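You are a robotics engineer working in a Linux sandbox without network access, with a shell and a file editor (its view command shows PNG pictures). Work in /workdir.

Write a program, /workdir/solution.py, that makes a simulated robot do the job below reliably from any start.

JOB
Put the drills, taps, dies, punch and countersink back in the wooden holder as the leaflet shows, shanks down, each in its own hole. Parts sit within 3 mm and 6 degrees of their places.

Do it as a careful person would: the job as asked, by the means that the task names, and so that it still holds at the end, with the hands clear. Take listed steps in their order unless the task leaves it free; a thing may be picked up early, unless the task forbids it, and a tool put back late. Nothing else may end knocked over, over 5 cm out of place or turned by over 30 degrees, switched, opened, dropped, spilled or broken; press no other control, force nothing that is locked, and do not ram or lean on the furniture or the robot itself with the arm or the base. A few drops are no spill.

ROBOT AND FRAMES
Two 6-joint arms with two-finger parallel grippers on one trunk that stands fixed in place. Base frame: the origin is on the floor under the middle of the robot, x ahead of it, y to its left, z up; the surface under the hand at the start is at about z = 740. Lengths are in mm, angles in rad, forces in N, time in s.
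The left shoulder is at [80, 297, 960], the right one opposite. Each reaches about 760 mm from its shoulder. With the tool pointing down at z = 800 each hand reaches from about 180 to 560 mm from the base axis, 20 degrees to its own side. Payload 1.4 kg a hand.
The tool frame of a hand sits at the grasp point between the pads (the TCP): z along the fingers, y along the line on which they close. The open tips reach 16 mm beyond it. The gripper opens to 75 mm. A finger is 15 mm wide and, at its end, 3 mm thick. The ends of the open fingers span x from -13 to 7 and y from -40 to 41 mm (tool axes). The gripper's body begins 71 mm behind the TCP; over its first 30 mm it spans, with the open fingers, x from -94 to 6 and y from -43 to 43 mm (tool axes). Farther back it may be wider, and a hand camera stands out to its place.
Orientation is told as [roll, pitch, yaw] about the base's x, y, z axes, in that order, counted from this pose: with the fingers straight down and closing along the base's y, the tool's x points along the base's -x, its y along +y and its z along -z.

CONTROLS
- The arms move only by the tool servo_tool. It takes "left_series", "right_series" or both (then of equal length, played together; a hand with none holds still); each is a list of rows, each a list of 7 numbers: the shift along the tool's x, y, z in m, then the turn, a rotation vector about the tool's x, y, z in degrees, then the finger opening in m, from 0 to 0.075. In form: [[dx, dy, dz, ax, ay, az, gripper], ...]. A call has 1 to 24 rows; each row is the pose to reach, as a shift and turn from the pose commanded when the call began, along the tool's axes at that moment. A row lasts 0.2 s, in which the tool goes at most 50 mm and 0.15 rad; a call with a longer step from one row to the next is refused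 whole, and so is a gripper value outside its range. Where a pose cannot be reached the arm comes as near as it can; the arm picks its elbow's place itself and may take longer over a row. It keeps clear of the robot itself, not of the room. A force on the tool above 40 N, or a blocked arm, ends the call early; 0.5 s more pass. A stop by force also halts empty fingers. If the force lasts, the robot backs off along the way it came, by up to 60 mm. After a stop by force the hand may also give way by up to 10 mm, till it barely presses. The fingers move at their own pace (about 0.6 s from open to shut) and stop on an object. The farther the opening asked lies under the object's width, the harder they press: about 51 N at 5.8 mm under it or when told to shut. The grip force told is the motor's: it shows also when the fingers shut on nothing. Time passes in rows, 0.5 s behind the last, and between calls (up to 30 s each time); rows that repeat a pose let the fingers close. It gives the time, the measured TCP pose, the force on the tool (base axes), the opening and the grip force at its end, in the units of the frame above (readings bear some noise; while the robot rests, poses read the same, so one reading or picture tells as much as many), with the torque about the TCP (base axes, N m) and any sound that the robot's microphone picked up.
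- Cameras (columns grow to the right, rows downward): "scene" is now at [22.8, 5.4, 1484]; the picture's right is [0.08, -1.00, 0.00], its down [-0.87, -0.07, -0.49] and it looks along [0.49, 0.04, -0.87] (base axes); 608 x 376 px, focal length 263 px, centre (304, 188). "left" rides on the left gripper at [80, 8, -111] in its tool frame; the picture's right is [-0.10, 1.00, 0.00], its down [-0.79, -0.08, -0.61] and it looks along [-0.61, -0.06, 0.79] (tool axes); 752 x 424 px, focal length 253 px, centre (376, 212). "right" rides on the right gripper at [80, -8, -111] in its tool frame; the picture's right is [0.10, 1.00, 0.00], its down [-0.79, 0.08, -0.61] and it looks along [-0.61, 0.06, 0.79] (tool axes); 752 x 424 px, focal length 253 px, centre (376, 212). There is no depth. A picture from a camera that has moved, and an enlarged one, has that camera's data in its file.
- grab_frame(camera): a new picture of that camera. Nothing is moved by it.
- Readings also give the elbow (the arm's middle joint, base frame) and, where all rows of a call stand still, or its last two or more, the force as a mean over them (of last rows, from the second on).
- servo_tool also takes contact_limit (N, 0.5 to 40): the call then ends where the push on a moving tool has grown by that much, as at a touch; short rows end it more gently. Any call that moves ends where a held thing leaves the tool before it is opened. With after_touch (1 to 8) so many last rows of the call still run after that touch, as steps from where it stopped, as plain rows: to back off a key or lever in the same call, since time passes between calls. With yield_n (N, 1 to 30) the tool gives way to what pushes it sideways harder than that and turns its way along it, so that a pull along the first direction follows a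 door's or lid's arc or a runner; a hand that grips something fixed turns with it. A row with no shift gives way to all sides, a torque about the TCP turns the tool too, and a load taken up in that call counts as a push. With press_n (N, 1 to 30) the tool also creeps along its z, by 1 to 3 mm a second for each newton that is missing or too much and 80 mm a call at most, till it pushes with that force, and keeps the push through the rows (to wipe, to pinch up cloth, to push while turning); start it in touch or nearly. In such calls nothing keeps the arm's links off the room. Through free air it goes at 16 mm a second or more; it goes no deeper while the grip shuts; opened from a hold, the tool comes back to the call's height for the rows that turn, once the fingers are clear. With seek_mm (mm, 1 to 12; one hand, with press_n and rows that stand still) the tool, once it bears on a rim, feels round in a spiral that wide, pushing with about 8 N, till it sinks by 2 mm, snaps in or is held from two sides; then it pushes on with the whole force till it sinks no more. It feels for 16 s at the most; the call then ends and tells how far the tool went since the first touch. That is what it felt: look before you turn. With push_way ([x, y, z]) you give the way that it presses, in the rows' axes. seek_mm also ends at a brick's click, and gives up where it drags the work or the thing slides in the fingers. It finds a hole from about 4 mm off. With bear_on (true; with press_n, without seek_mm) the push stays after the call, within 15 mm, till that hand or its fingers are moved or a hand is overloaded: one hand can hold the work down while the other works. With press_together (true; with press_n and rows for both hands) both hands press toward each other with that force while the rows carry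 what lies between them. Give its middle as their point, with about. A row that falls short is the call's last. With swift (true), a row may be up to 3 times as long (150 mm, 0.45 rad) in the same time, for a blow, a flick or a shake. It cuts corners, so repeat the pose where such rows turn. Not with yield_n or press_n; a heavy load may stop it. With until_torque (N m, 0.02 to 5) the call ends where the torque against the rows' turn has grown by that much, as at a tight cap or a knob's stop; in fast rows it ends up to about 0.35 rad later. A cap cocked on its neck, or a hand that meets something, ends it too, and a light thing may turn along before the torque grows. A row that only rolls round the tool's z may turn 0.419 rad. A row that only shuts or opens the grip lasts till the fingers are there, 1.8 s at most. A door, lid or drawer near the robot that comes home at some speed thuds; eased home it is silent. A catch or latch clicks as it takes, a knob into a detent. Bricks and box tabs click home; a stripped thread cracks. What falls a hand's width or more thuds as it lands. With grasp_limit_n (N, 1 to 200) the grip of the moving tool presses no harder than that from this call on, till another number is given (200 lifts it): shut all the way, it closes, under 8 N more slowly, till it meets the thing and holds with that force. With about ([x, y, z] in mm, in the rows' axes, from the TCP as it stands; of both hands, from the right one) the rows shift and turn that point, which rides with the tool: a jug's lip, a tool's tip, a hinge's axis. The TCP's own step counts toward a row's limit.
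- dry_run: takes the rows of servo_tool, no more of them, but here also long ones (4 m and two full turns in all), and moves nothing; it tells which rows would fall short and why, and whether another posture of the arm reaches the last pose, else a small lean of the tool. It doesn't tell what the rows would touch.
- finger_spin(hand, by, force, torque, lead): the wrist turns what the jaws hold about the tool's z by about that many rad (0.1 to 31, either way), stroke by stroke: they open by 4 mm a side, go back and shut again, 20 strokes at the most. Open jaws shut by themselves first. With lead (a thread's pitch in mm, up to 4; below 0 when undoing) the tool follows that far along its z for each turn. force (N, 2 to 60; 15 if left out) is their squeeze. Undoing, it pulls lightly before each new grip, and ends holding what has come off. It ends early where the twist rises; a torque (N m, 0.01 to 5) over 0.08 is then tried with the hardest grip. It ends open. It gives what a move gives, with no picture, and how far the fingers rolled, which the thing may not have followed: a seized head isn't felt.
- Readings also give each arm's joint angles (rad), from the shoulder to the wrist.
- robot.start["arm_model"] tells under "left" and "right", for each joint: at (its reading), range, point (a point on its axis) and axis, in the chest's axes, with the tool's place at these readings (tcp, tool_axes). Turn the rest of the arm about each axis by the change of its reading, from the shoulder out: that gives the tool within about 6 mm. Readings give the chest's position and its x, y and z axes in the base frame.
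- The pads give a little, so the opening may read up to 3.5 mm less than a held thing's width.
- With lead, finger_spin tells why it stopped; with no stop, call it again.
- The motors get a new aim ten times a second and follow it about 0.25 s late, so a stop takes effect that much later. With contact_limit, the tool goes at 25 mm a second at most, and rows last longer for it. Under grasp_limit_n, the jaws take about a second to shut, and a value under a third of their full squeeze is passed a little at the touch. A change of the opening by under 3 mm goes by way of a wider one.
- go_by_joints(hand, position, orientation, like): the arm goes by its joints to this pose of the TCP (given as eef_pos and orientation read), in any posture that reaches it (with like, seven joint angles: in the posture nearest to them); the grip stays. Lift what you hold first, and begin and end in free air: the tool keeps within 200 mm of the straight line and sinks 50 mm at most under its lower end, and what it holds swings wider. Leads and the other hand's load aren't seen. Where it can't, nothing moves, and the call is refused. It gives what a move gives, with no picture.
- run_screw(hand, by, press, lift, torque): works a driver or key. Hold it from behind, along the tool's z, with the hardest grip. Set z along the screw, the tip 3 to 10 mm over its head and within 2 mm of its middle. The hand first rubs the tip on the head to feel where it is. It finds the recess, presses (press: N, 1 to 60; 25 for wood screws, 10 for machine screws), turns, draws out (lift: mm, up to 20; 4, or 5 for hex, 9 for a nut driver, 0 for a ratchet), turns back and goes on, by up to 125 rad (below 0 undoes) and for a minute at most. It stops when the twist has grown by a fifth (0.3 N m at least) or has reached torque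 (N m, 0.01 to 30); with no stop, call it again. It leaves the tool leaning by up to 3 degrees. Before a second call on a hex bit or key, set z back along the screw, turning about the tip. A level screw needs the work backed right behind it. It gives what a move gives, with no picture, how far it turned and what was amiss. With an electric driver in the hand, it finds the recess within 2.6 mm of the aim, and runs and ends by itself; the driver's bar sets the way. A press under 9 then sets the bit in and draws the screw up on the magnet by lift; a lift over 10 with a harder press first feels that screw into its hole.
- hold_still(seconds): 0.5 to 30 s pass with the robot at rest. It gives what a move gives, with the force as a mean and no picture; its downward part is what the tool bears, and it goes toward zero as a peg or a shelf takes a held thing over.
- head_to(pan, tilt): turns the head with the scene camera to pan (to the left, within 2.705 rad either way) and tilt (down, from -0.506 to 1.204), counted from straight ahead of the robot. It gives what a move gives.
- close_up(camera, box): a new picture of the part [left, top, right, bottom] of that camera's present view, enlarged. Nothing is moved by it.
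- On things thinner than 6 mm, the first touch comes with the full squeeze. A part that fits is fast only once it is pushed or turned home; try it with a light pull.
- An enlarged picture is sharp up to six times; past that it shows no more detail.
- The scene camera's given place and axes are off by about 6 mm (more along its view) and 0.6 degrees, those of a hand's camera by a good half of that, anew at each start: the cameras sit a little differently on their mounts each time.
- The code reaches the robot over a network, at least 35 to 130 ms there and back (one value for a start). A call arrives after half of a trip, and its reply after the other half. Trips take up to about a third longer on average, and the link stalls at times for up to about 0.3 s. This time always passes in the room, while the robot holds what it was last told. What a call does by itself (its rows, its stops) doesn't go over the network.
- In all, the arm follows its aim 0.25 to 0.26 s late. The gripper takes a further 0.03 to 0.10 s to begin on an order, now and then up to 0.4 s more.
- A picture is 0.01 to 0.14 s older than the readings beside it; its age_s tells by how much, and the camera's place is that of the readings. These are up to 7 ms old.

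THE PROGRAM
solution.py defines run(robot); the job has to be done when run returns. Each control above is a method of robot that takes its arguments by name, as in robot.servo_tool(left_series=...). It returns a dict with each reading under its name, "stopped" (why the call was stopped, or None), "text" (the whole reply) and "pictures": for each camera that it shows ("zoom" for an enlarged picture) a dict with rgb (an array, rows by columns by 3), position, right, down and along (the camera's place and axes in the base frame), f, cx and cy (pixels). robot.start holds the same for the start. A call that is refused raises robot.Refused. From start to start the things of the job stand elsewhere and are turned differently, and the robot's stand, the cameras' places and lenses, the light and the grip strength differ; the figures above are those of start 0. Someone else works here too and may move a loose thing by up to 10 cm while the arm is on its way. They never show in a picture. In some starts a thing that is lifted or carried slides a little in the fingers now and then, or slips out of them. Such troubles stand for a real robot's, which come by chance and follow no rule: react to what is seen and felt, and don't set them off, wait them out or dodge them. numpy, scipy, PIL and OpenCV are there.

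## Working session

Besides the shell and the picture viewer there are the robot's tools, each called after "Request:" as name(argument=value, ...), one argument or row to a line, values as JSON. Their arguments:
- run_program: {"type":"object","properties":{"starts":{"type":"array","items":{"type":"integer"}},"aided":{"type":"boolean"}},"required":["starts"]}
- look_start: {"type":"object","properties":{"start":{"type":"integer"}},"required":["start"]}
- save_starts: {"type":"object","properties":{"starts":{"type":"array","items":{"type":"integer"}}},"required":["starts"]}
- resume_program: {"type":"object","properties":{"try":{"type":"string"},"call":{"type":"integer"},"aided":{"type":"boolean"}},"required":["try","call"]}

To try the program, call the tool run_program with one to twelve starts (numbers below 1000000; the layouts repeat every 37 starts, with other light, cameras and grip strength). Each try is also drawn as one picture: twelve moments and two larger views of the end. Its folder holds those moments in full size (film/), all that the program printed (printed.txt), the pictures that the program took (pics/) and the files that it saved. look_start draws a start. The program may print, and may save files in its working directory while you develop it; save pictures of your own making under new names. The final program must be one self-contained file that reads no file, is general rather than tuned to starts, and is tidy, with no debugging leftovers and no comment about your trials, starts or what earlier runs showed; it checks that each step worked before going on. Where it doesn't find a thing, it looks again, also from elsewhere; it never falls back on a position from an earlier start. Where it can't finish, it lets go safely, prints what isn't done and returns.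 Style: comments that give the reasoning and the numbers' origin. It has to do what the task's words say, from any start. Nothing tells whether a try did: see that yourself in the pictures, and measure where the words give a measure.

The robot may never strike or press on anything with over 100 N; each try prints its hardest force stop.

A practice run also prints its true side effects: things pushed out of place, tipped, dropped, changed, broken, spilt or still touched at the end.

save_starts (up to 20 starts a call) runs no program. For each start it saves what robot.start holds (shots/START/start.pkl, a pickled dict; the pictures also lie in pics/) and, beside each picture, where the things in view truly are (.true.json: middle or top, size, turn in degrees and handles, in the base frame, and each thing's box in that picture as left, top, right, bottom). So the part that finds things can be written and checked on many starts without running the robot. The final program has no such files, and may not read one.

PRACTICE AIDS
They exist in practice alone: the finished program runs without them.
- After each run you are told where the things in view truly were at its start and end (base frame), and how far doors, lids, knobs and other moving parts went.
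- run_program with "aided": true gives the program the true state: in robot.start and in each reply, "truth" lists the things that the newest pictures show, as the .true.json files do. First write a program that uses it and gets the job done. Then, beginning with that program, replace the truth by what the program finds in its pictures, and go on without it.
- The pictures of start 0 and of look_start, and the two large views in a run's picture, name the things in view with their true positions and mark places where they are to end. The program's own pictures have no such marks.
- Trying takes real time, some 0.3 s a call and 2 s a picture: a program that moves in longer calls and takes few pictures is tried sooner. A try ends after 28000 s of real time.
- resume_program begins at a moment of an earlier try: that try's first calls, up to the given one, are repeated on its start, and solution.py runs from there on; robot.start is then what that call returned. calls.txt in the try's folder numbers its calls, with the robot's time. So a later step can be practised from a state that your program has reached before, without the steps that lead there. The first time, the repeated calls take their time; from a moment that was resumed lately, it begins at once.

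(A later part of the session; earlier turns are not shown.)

View /workdir/dev/m0.png

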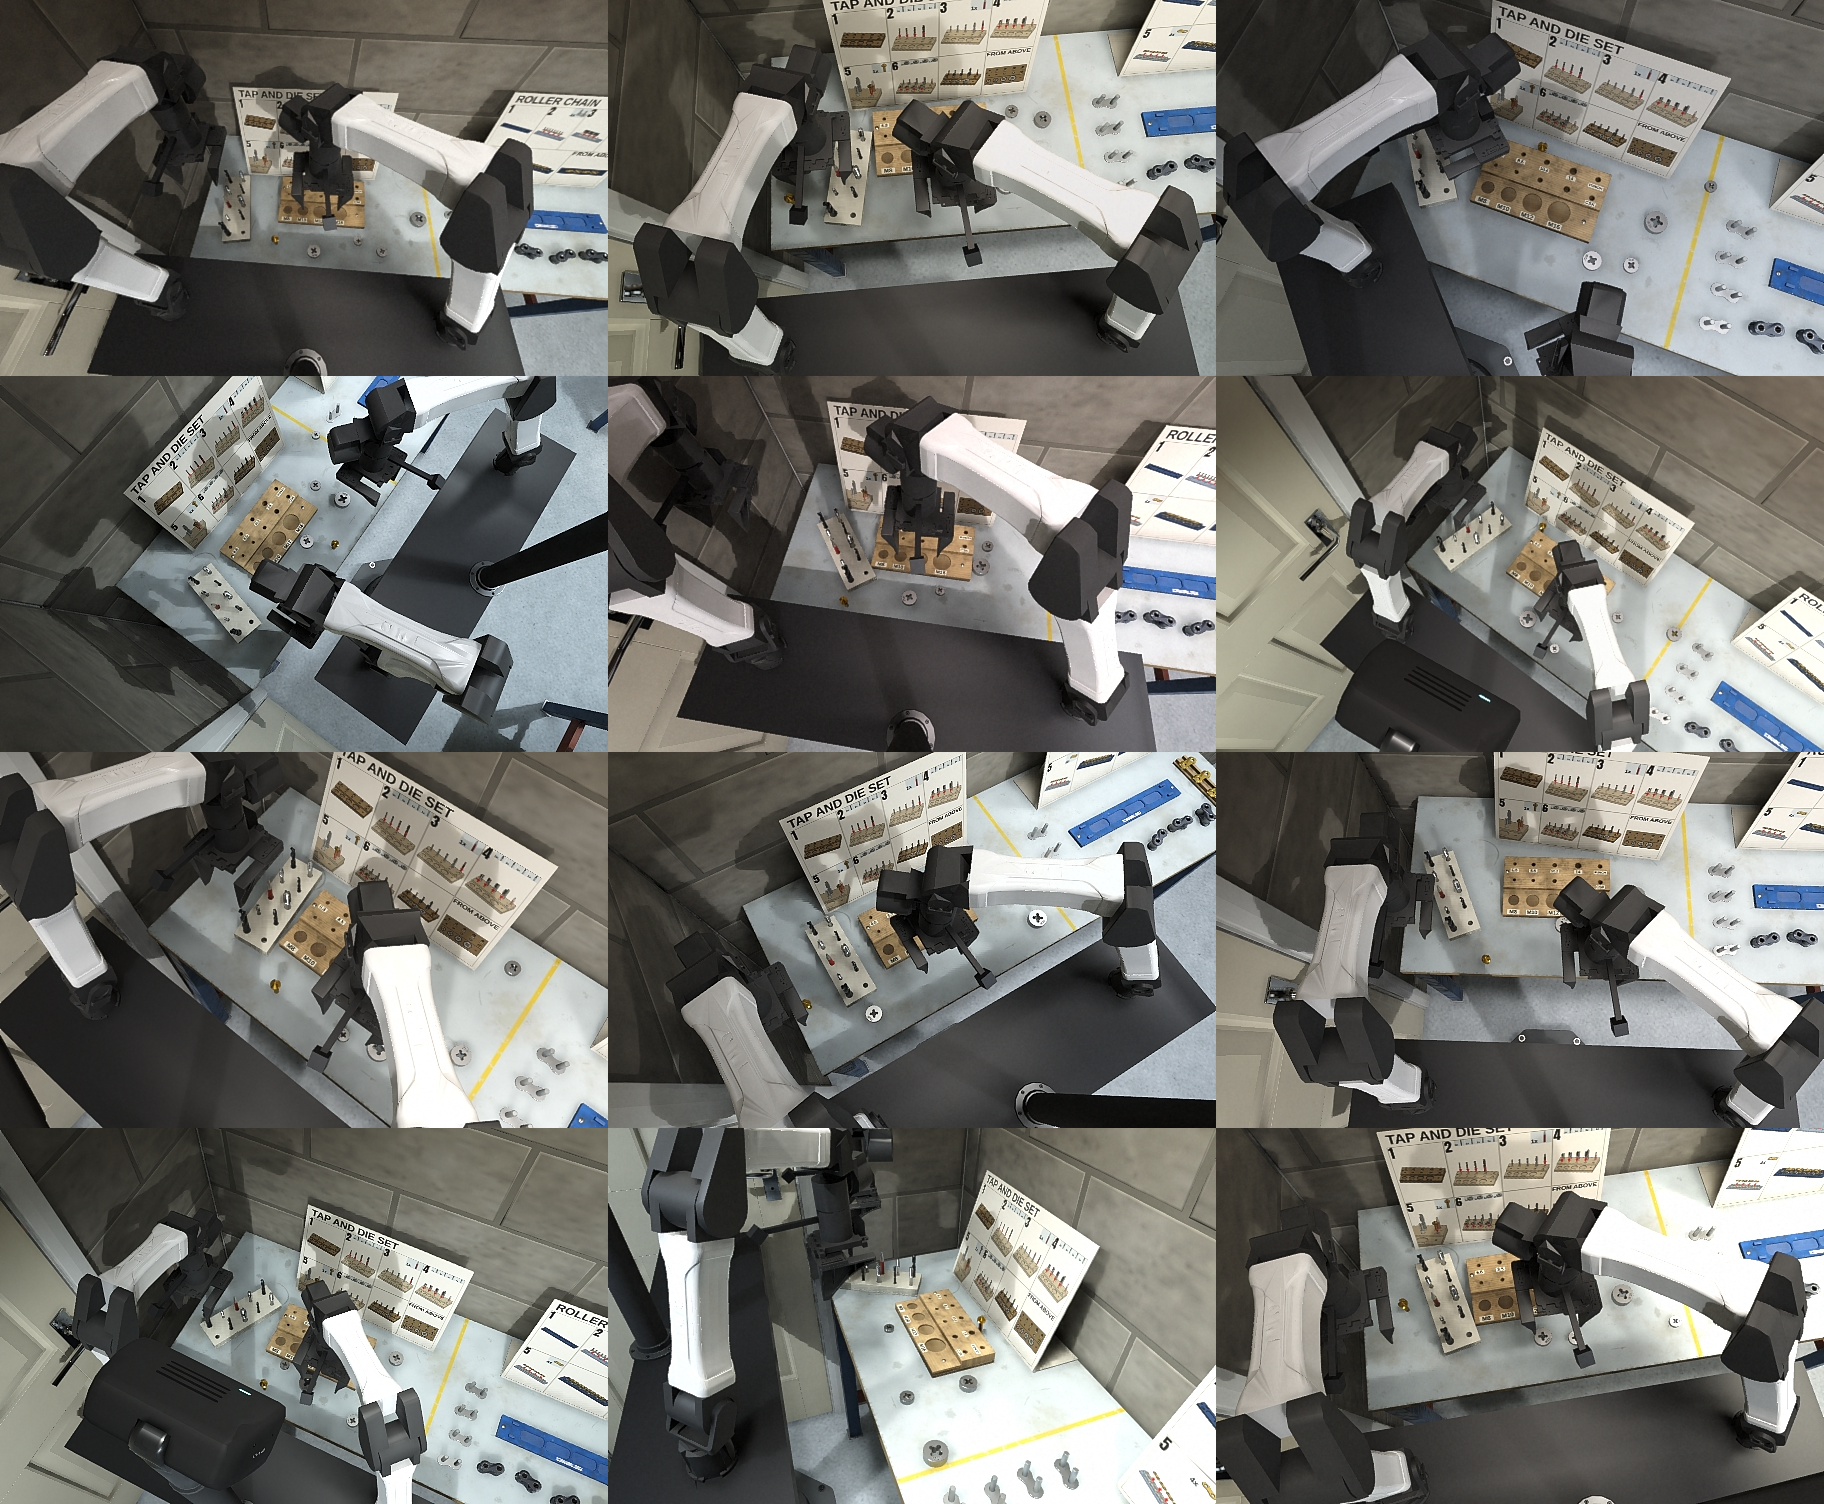

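View /workdir/dev/m1.png

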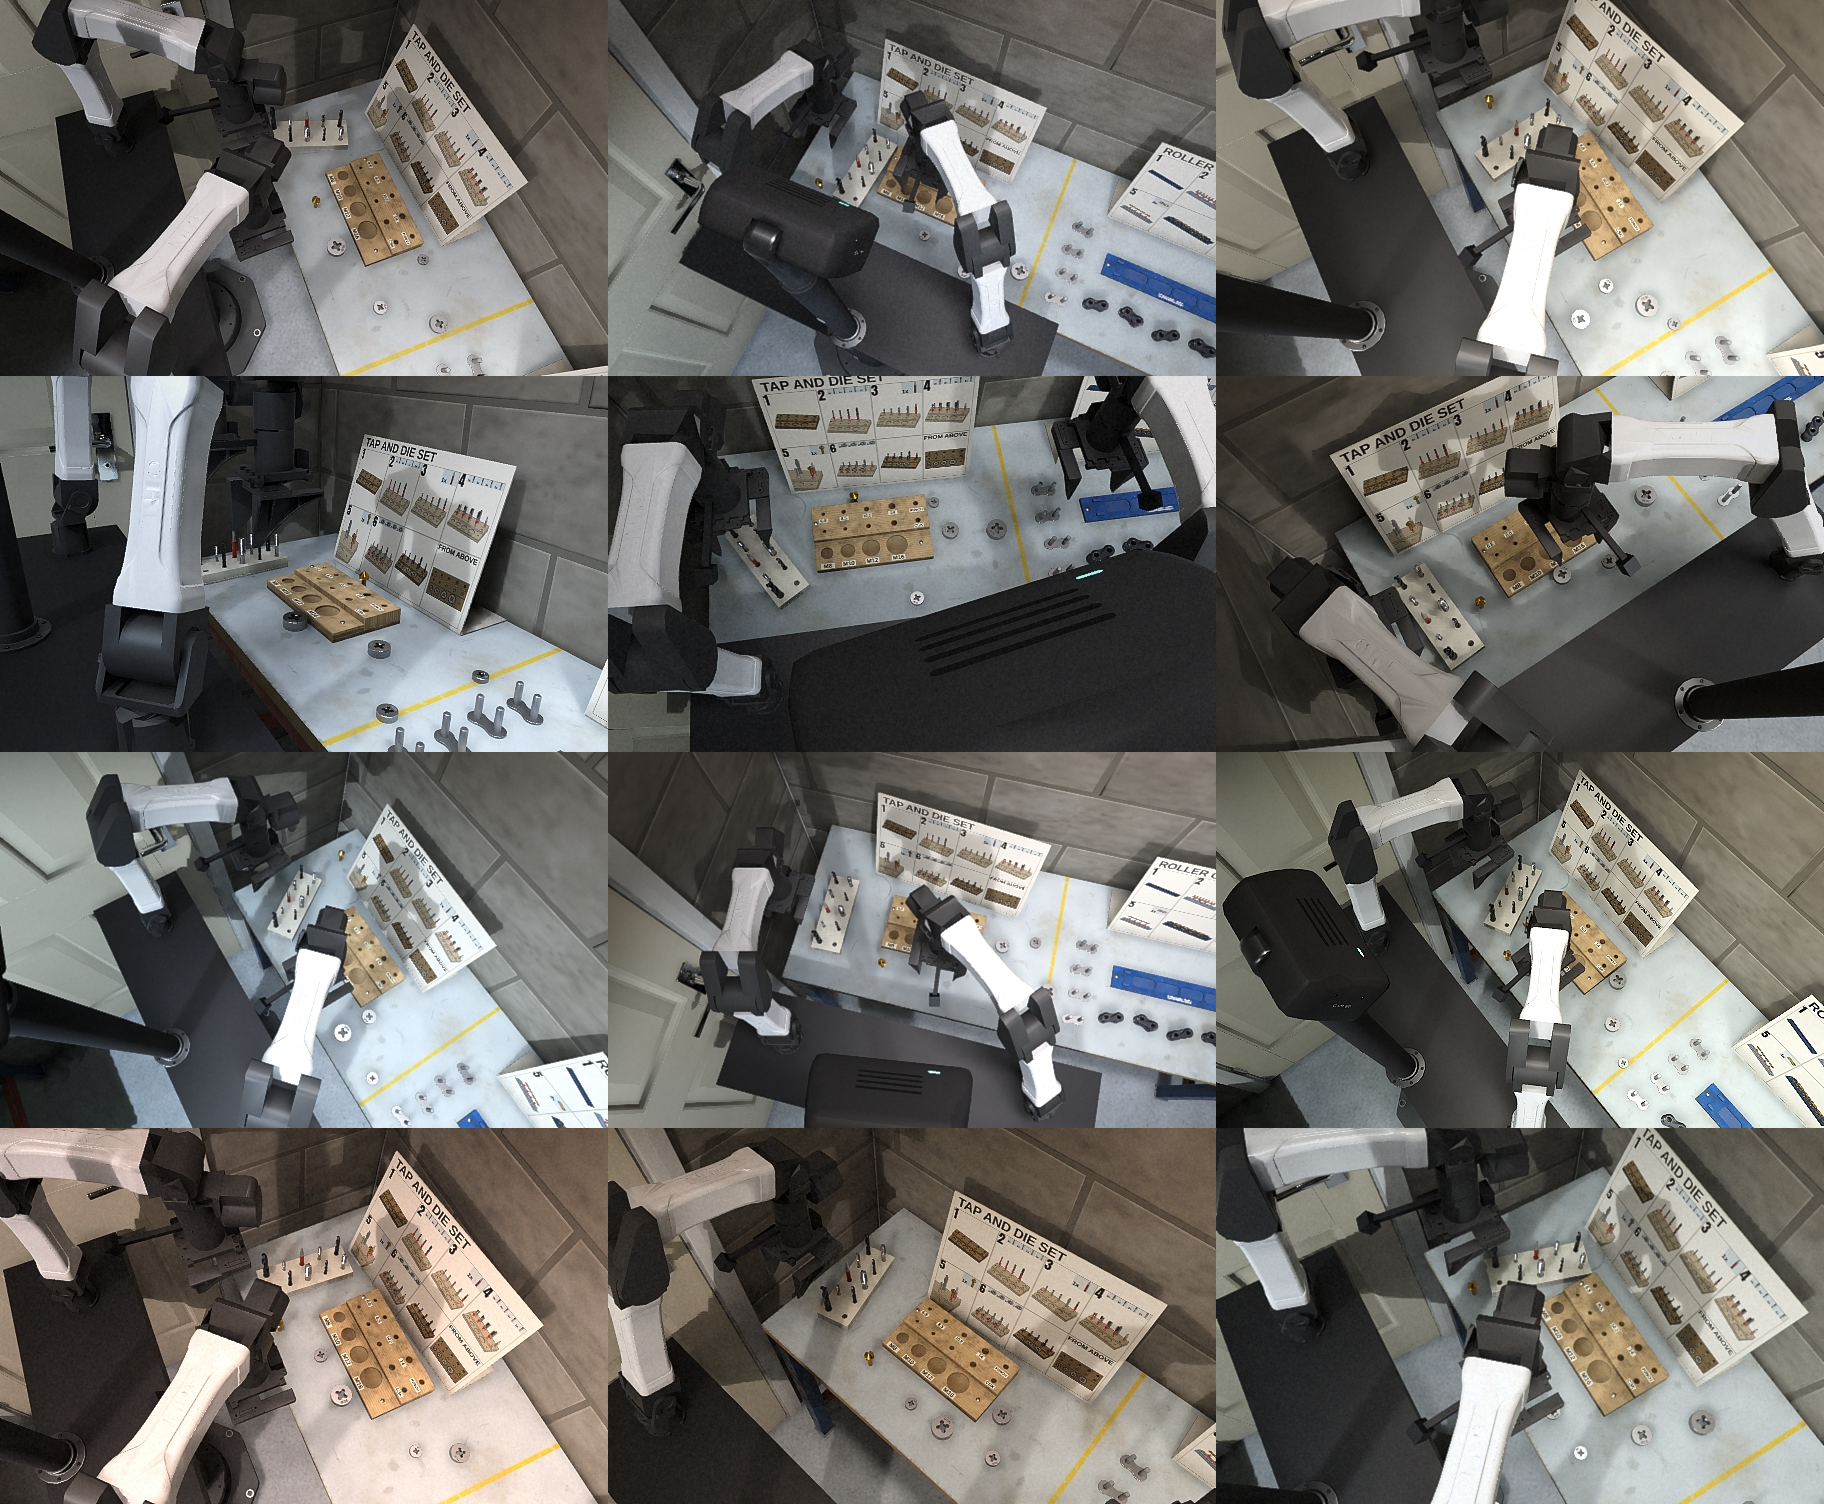

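```bash
cd /workdir; cat > dev/cams.py <<'E'
import json,pickle,glob,numpy as np
for s in range(37):
    st=pickle.load(open(f'shots/{s}/start.pkl','rb'))
    P=st['pictures']
    p=P['scene']
    print(s,st.get('head pan, tilt'),p['position'],p['along'].round(2),p['f'],p['rgb'].shape,P['left']['f'],P['left']['rgb'].shape,P['right']['f'],st['chest position'],st['chest axes'][0], [k for k in st if 'head' in k])
    from scipy.spatial.transform import Rotation as Ro
    for h in ['left','right']:
        R=Ro.from_euler('xyz',st[h+'_orientation']).as_matrix()@np.diag([-1,1,-1])
        q=P[h]
        if s<6: print('    ',h,(R.T@(q['position']-st[h+'_eef_pos'])).round(1),(R.T@q['along']).round(3),(R.T@q['right']).round(3))
E
python3 dev/cams.py
```

```text
0 [0.079, 1.054] [  22.8    5.4 1484. ] [ 0.49  0.04 -0.87] 263.3 (376, 608, 3) 253.3 (424, 752, 3) 253.3 [-0.0, 0.0, 960.0] [1.0, -0.0004, 0.0] ['head pan, tilt']
     left [  80.1    7.5 -111.1] [-0.61  -0.058  0.791] [-0.097  0.995 -0.001]
     right [  80.2   -7.8 -110.3] [-0.609  0.061  0.791] [ 0.098  0.995 -0.001]
1 None [  95.9   49.  1719.3] [ 0.28 -0.02 -0.96] 452.3 (376, 608, 3) 253.3 (424, 752, 3) 253.3 [0.0, -0.0, 960.0] [1.0, -0.0004, 0.0] []
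     left [  80.     8.3 -110.8] [-0.609 -0.06   0.791] [-0.099  0.995 -0.   ]
     right [  80.4   -8.1 -110.3] [-0.608  0.059  0.792] [ 0.096  0.995 -0.001]
2 None [ 249.1   48.7 1774.1] [ 0.13  0.28 -0.95] 516.5 (376, 608, 3) 253.3 (424, 752, 3) 253.3 [-0.0, 0.0, 960.1] [1.0, 0.0, 0.0] []
     left [  80.5    8.4 -110.8] [-0.61 -0.06  0.79] [-0.099  0.995 -0.001]
     right [  80.4   -7.8 -110.5] [-0.61   0.059  0.79 ] [ 0.096  0.995 -0.001]
3 None [ 220.6  390.9 1735.3] [ 0.14 -0.2  -0.97] 366.8 (376, 608, 3) 253.3 (424, 752, 3) 253.3 [-0.1, 0.0, 960.0] [1.0, -0.0004, 0.0] []
     left [  79.8    7.8 -111. ] [-0.609 -0.059  0.791] [-0.096  0.995  0.   ]
     right [  80.4   -7.9 -110.3] [-0.609  0.06   0.791] [ 0.098  0.995 -0.   ]
4 [0.133, 1.147] [  15.6    8.3 1477.9] [ 0.41  0.05 -0.91] 305.9 (376, 608, 3) 253.3 (424, 752, 3) 253.3 [-0.1, -0.2, 959.9] [1.0, -0.0004, 0.0] ['head pan, tilt']
     left [  80.     8.  -110.8] [-0.609 -0.061  0.791] [-0.097  0.995  0.001]
     right [  80.8   -7.8 -110.6] [-0.609  0.058  0.791] [0.097 0.995 0.001]
5 None [  18.7  -92.2 2096.8] [ 0.27  0.21 -0.94] 516.5 (376, 608, 3) 253.3 (424, 752, 3) 253.3 [0.1, 0.2, 960.2] [1.0, -0.0004, 0.0] []
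     left [  80.2    8.2 -111. ] [-0.609 -0.059  0.791] [-0.096  0.995  0.   ]
     right [  80.3   -8.2 -110.3] [-0.609  0.06   0.791] [0.099 0.995 0.   ]
6 None [  84.9 -147.8 1724.6] [ 0.32  0.25 -0.91] 516.5 (376, 608, 3) 253.3 (424, 752, 3) 253.3 [-0.1, -0.2, 959.9] [1.0, -0.0004, 0.0] []
7 None [  99.9  195.7 1687. ] [ 0.29 -0.16 -0.94] 405.1 (376, 608, 3) 253.3 (424, 752, 3) 253.3 [0.1, 0.0, 960.0] [1.0, -0.0004, 0.0] []
8 None [ 154.4  107.9 1712.8] [ 0.26  0.01 -0.97] 416.6 (376, 608, 3) 253.3 (424, 752, 3) 253.3 [0.0, 0.1, 960.0] [1.0, -0.0004, 0.0] []
9 None [ -91.5 -172.4 2022. ] [ 0.41  0.19 -0.89] 516.5 (376, 608, 3) 253.3 (424, 752, 3) 253.3 [-0.0, 0.1, 960.1] [1.0, -0.0004, 0.0] []
10 None [ 203.7 -721.7 1399.6] [ 0.27  0.74 -0.62] 423.9 (376, 608, 3) 253.3 (424, 752, 3) 253.3 [-0.1, -0.2, 960.0] [1.0, 0.0, 0.0] []
11 None [  57.6  109.6 1673.2] [ 0.32 -0.05 -0.95] 456.1 (376, 608, 3) 253.3 (424, 752, 3) 253.3 [0.1, 0.2, 960.2] [1.0, -0.0004, 0.0] []
12 None [ 293.1 -331.9 1709.3] [ 0.15  0.4  -0.91] 415.3 (376, 608, 3) 253.3 (424, 752, 3) 253.3 [0.0, -0.1, 960.0] [1.0, -0.0004, 0.0] []
13 None [-117.3 -196.6 2050.9] [ 0.35  0.16 -0.92] 516.5 (376, 608, 3) 253.3 (424, 752, 3) 253.3 [-0.1, 0.0, 960.0] [1.0, 0.0, 0.0] []
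14 None [ 178.  -179.9 1727.4] [ 0.17  0.3  -0.94] 450.5 (376, 608, 3) 253.3 (424, 752, 3) 253.3 [0.0, -0.0, 959.9] [1.0, -0.0004, 0.0] []
15 None [  -8.  -695.7 1201.7] [ 0.46  0.8  -0.38] 509.8 (376, 608, 3) 253.3 (424, 752, 3) 253.3 [0.1, -0.1, 960.0] [1.0, -0.0004, 0.0] []
16 None [ -14.5   47.8 1713.7] [ 0.31 -0.04 -0.95] 455.4 (376, 608, 3) 253.3 (424, 752, 3) 253.3 [0.0, 0.1, 960.0] [1.0, 0.0, 0.0] []
17 None [  96.9  276.4 1696.3] [ 0.27 -0.17 -0.95] 479.4 (376, 608, 3) 253.3 (424, 752, 3) 253.3 [0.0, 0.2, 959.9] [1.0, 0.0, 0.0] []
18 None [ 181.1 -215.6 1765.7] [ 0.19  0.3  -0.94] 371.3 (376, 608, 3) 253.3 (424, 752, 3) 253.3 [-0.0, -0.1, 960.2] [1.0, -0.0004, 0.0] []
19 None [   7.5  -12.6 2090.9] [ 0.28  0.07 -0.96] 516.5 (376, 608, 3) 253.3 (424, 752, 3) 253.3 [-0.1, -0.1, 959.9] [1.0, -0.0004, 0.0] []
20 None [  37.8 -306.2 2030.8] [ 0.24  0.31 -0.92] 516.5 (376, 608, 3) 253.3 (424, 752, 3) 253.3 [-0.1, 0.0, 959.9] [1.0, -0.0004, 0.0] []
21 None [ 292.  -273.4 1703.7] [ 0.17  0.38 -0.91] 460.8 (376, 608, 3) 253.3 (424, 752, 3) 253.3 [-0.0, 0.0, 960.0] [1.0, -0.0004, 0.0] []
22 None [ 111.7 -221.8 1736.1] [ 0.37  0.34 -0.86] 508.6 (376, 608, 3) 253.3 (424, 752, 3) 253.3 [0.1, -0.0, 960.0] [1.0, -0.0004, 0.0] []
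23 None [ 237.4 -172.2 1699.1] [ 0.19  0.33 -0.92] 490.2 (376, 608, 3) 253.3 (424, 752, 3) 253.3 [-0.0, 0.0, 959.9] [1.0, -0.0004, 0.0] []
24 None [-263.2 -842.9 2155.7] [ 0.4   0.52 -0.76] 516.5 (376, 608, 3) 253.3 (424, 752, 3) 253.3 [-0.1, 0.0, 960.1] [1.0, 0.0, 0.0] []
25 None [ 231.6 -546.4 1602.2] [ 0.24  0.6  -0.77] 419.8 (376, 608, 3) 253.3 (424, 752, 3) 253.3 [0.0, -0.1, 960.0] [1.0, -0.0004, 0.0] []
26 None [ 167.6 -149.3 1758.2] [ 0.18  0.22 -0.96] 344.8 (376, 608, 3) 253.3 (424, 752, 3) 253.3 [-0.1, 0.0, 960.1] [1.0, -0.0004, 0.0] []
27 None [  64.6 -219.7 2041.3] [ 0.28  0.24 -0.93] 516.5 (376, 608, 3) 253.3 (424, 752, 3) 253.3 [-0.1, -0.2, 960.0] [1.0, -0.0004, 0.0] []
28 None [-352.  -708.6 2177.8] [ 0.42  0.43 -0.79] 516.5 (376, 608, 3) 253.3 (424, 752, 3) 253.3 [0.1, 0.1, 959.9] [1.0, -0.0004, 0.0] []
29 None [ 308.2 -591.7 1419.3] [ 0.12  0.73 -0.67] 398.2 (376, 608, 3) 253.3 (424, 752, 3) 253.3 [-0.0, -0.0, 960.1] [1.0, -0.0004, 0.0] []
30 None [ 132.1  -67.6 1732.3] [ 0.22  0.24 -0.94] 516.5 (376, 608, 3) 253.3 (424, 752, 3) 253.3 [-0.0, 0.1, 960.0] [1.0, -0.0004, 0.0] []
31 None [   2.2 -278.8 2028.2] [ 0.29  0.26 -0.92] 516.5 (376, 608, 3) 253.3 (424, 752, 3) 253.3 [-0.3, 0.1, 960.0] [1.0, -0.0004, 0.0] []
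32 None [ 239.5 -608.9 1541.4] [ 0.28  0.64 -0.72] 468.3 (376, 608, 3) 253.3 (424, 752, 3) 253.3 [-0.0, 0.0, 960.1] [1.0, -0.0004, 0.0] []
33 None [ 262.2 -149.4 1722.4] [ 0.16  0.27 -0.95] 420.6 (376, 608, 3) 253.3 (424, 752, 3) 253.3 [0.1, 0.1, 960.0] [1.0, -0.0004, 0.0] []
34 None [ 155.2  -31.1 1759.2] [ 0.34  0.16 -0.93] 516.5 (376, 608, 3) 253.3 (424, 752, 3) 253.3 [-0.2, 0.0, 959.9] [1.0, -0.0004, 0.0] []
35 None [  72.7  112.3 1694.2] [ 0.33 -0.04 -0.94] 420.0 (376, 608, 3) 253.3 (424, 752, 3) 253.3 [-0.0, -0.1, 959.8] [1.0, -0.0004, 0.0] []
36 None [ -13.1    5.1 2067.3] [ 0.35  0.09 -0.93] 516.5 (376, 608, 3) 253.3 (424, 752, 3) 253.3 [0.1, -0.1, 960.2] [1.0, -0.0004, 0.0] []
```

```bash
cd /workdir; cat > solution.py <<'E'
import numpy as np, json
def run(robot):
    print(json.dumps(robot.start.get('truth')))
    for box in ([315,60,555,210],[315,140,555,290],[270,165,420,295],[195,105,305,215]):
        r=robot.close_up(camera='scene',box=box)
        p=r['pictures']
        print(r['clock'] if 'clock' in r else None,{k:{a:(b.shape if a=='rgb' else b) for a,b in v.items()} for k,v in p.items()}, r['text'][:300], list(r))
E
```

```text
(no output)
```

Request:
run_program(
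  starts=[22],
  aided=true,
)

```text
start 22: the program ran to its end; ended at 0 s after 4 calls; force stops 0; side effects: none; picture: runs/004_start22/film.png
truly, at the start (base frame, mm): smallest twist drill middle [582.0, 295.0, 782.0], turned -76.0 degrees; smallest thread tap middle [486.0, 315.0, 773.0], turned -36.0 degrees; small twist drill middle [496.0, 274.0, 784.0], turned 4.0 degrees; small thread tap middle [571.0, 336.0, 780.0], turned 44.0 degrees; large twist drill middle [614.0, 347.0, 789.0], turned 84.0 degrees; large thread tap middle [624.0, 306.0, 782.0], turned 124.0 degrees; largest twist drill middle [443.0, 304.0, 798.0], turned 164.0 degrees; largest thread tap middle [539.0, 285.0, 785.0], turned -156.0 degrees; red dot punch middle [529.0, 326.0, 789.0], turned -116.0 degrees; gold countersink middle [415.0, 149.0, 767.0], turned -94.0 degrees; smallest thread die middle [406.0, 22.0, 744.0], turned 67.0 degrees; small thread die middle [429.0, -170.0, 745.0], turned -30.0 degrees; large thread die middle [510.0, -131.0, 747.0], turned -170.0 degrees; largest thread die middle [409.0, -59.0, 749.0], turned 95.0 degrees; pin link middle [395.0, -378.0, 760.0], turned -83.0 degrees; roller link middle [420.0, -470.0, 754.0], turned -76.0 degrees
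truly, at the end (base frame, mm): smallest twist drill middle [582.0, 295.0, 782.0], turned -76.0 degrees; smallest thread tap middle [486.0, 315.0, 773.0], turned -36.0 degrees; small twist drill middle [496.0, 274.0, 784.0], turned 4.0 degrees; small thread tap middle [571.0, 336.0, 780.0], turned 44.0 degrees; large twist drill middle [614.0, 347.0, 789.0], turned 84.0 degrees; large thread tap middle [624.0, 306.0, 782.0], turned 124.0 degrees; largest twist drill middle [443.0, 304.0, 798.0], turned 164.0 degrees; largest thread tap middle [539.0, 285.0, 785.0], turned -156.0 degrees; red dot punch middle [529.0, 326.0, 789.0], turned -116.0 degrees; gold countersink middle [415.0, 149.0, 767.0], turned -94.0 degrees; smallest thread die middle [406.0, 22.0, 744.0], turned 67.0 degrees; small thread die middle [429.0, -170.0, 745.0], turned -30.0 degrees; large thread die middle [510.0, -131.0, 747.0], turned -170.0 degrees; largest thread die middle [409.0, -59.0, 749.0], turned 95.0 degrees; pin link middle [395.0, -378.0, 760.0], turned -83.0 degrees; roller link middle [420.0, -470.0, 754.0], turned -76.0 degrees
 {"name": "smallest thread die", "centre": [406.0, 22.0, 744.0], "size": [25.0, 25.0, 9.0], "yaw": 67.0, "tilt": 0, "foot_top_z": [740.0, 749.0]}, {"name": "small thread die", "centre": [429.0, -170.0, 745.0], "size": [30.0, 30.0, 11.0], "yaw": -30.0, "tilt": 0, "foot_top_z": [740.0, 751.0]}, {"name": "large thread die", "centre": [510.0, -131.0, 747.0], "size": [38.0, 38.0, 14.0], "yaw": -170.0, "tilt": 0, "foot_top_z": [740.0, 754.0]}, {"name": "largest thread die", "centre": [409.0, -59.0, 749.0], "size": [45.0, 45.0, 18.0], "yaw": 95.0, "tilt": 0, "foot_top_z": [740.0, 758.0]}, {"name": "pin link", "centre": [395.0, -378.0, 760.0], "size": [58.0,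 26.0, 39.0], "yaw": -83.0, "tilt": 0, "foot_top_z": [740.0, 779.0]}, {"name": "roller link", "centre": [420.0, -470.0, 754.0], "size": [58.0, 26.0, 29.0], "yaw": -76.0, "tilt": 0, "foot_top_z": [740.0, 769.0]}]
None {'zoom': {'position': array([ 111.7, -221.8, 1736.1]), 'right': array([ 0.6712, -0.7412,  0.    ]), 'down': array([-0.64  , -0.5796, -0.5045]), 'along': array([ 0.3739,  0.3386, -0.8634]), 'f': 1274.8, 'cx': -24.4, 'cy': 320.9, 'age_s': 0.068, 'rgb': (376, 608, 3)}} 2.51 times; it has an f, cx and cy of its own ['stopped', 'text', '2.51 times; it has an f, cx and cy of its own', 'truth', 'pictures']
None {'zoom': {'position': array([ 111.7, -221.8, 1736.1]), 'right': array([ 0.6712, -0.7412,  0.    ]), 'down': array([-0.64  , -0.5796, -0.5045]), 'along': array([ 0.3739,  0.3386, -0.8634]), 'f': 1274.8, 'cx': -24.4, 'cy': 120.3, 'age_s': 0.081, 'rgb': (376, 608, 3)}} 2.51 times; it has an f, cx and cy of its own ['stopped', 'text', '2.51 times; it has an f, cx and cy of its own', 'truth', 'pictures']
None {'zoom': {'position': array([ 111.7, -221.8, 1736.1]), 'right': array([ 0.6712, -0.7412,  0.    ]), 'down': array([-0.64  , -0.5796, -0.5045]), 'along': array([ 0.3739,  0.3386, -0.8634]), 'f': 1470.9, 'cx': 185.4, 'cy': 66.5, 'age_s': 0.094, 'rgb': (376, 608, 3)}} 2.89 times; it has an f, cx and cy of its own ['stopped', 'text', '2.89 times; it has an f, cx and cy of its own', 'truth', 'pictures']
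None {'zoom': {'position': array([ 111.7, -221.8, 1736.1]), 'right': array([ 0.6712, -0.7412,  0.    ]), 'down': array([-0.64  , -0.5796, -0.5045]), 'along': array([ 0.3739,  0.3386, -0.8634]), 'f': 1738.3, 'cx': 488.6, 'cy': 283.7, 'age_s': 0.06, 'rgb': (376, 608, 3)}} 3.42 times; it has an f, cx and cy of its own ['stopped', 'text', '3.42 times; it has an f, cx and cy of its own', 'truth', 'pictures']
```

```bash
cd /workdir; ls -R runs/004_start22; cat runs/004_start22/calls.txt; cat > dev/mont.py <<'E'
import sys
from PIL import Image
def mont(files,out,cols=2,scale=1.0):
    ims=[Image.open(f).convert('RGB') for f in files]
    ims=[i.resize((int(i.width*scale),int(i.height*scale)),Image.LANCZOS) for i in ims]
    w=max(i.width for i in ims);h=max(i.height for i in ims)
    W=Image.new('RGB',(w*cols,h*((len(ims)+cols-1)//cols)))
    for i,im in enumerate(ims): W.paste(im,(w*(i%cols),h*(i//cols)))
    W.save(out)
if __name__=='__main__':
    mont(sys.argv[3:],'/workdir/dev/m.png',int(sys.argv[1]),float(sys.argv[2]))
E
python3 dev/mont.py 2 1.3 runs/004_start22/pics/*zoom*.png
```

```text
runs/004_start22:
calls.txt
film
film.png
pics
printed.txt
solution.py

runs/004_start22/film:
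00_0s.png
01_0s.png
02_0s.png
03_0s.png
04_0s.png
05_0s.png
06_0s.png
07_0s.png
08_0s.png
09_0s.png
10_0s.png
11_0s.png

runs/004_start22/pics:
000_left.json
000_left.png
000_right.json
000_right.png
000_scene.json
000_scene.png
001_zoom.json
001_zoom.png
002_zoom.json
002_zoom.png
003_zoom.json
003_zoom.png
004_zoom.json
004_zoom.png
1 0.1 s close_up
2 0.1 s close_up
3 0.2 s close_up
4 0.3 s close_up
```

View /workdir/dev/m.png

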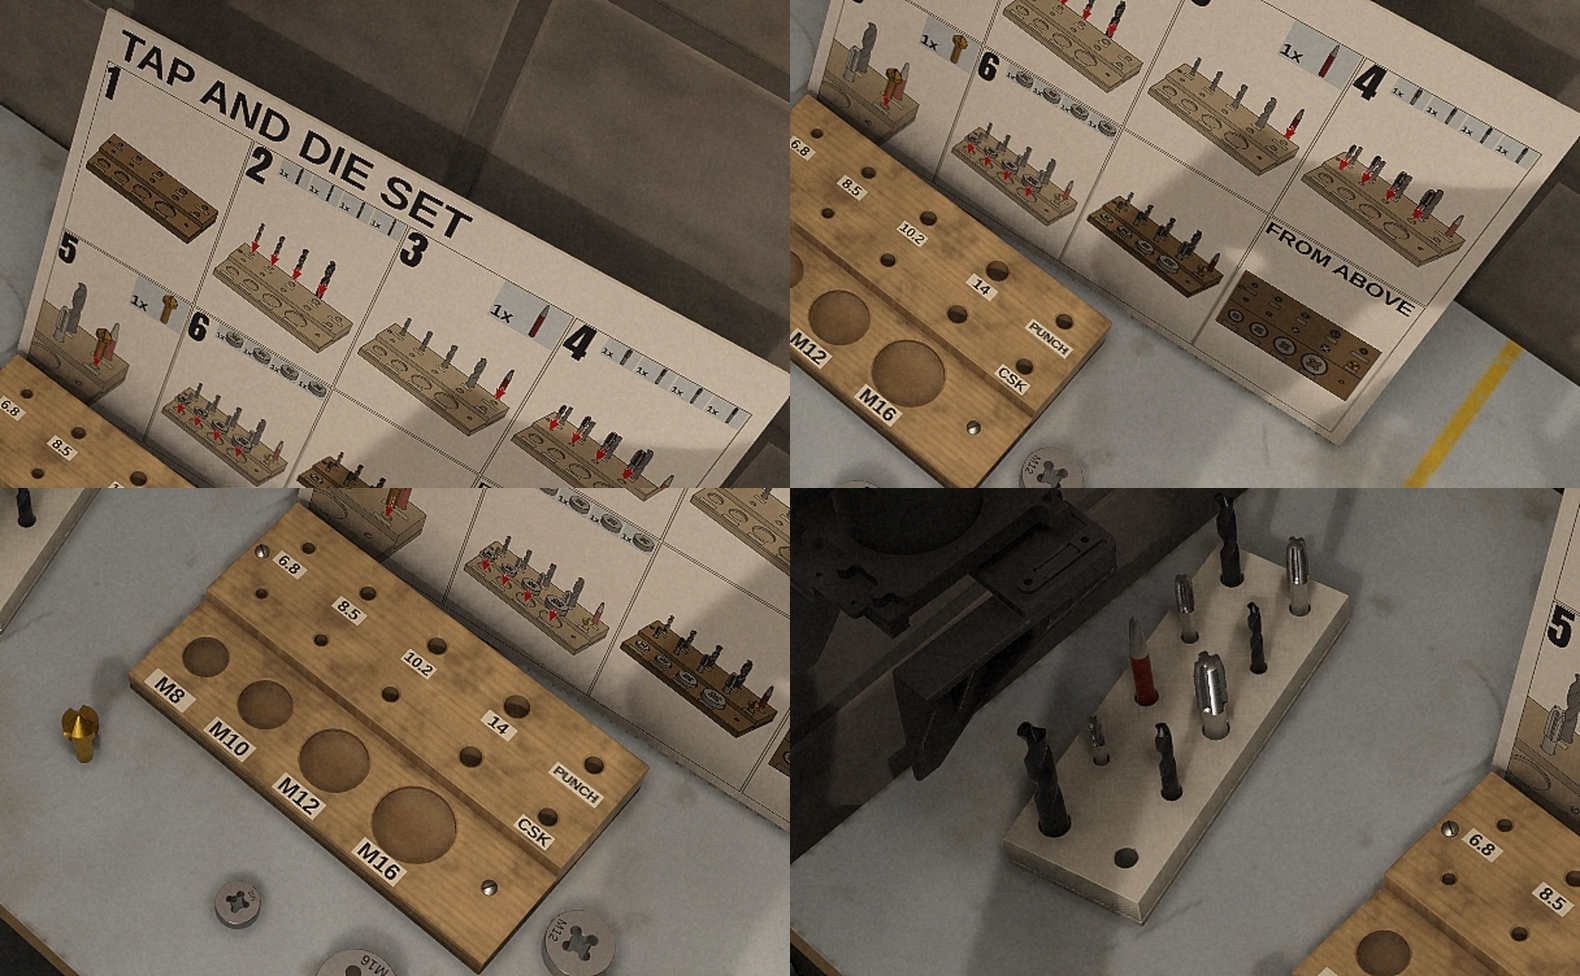

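```bash
cd /workdir; cat > solution.py <<'E'
import numpy as np, json, cv2, os, sys
def run(robot):
    p=robot.start['pictures']['scene']
    hsv=cv2.cvtColor(p['rgb'],cv2.COLOR_RGB2HSV)
    m=((hsv[...,0]>8)&(hsv[...,0]<25)&(hsv[...,1]>90)&(hsv[...,2]>70)).astype(np.uint8)
    m=cv2.morphologyEx(m,cv2.MORPH_CLOSE,np.ones((5,5)))
    m=cv2.morphologyEx(m,cv2.MORPH_OPEN,np.ones((5,5)))
    n,l,s,c=cv2.connectedComponentsWithStats(m)
    i=1+np.argmax(s[1:,4]); x,y,w,h=s[i,:4]
    robot.close_up(camera='scene',box=[int(x-6),int(y-6),int(x+w+6),int(y+h+6)])
    print(os.getcwd(), os.path.exists('/workdir/dev'), sys.version, os.cpu_count())
E
```

```text
(no output)
```

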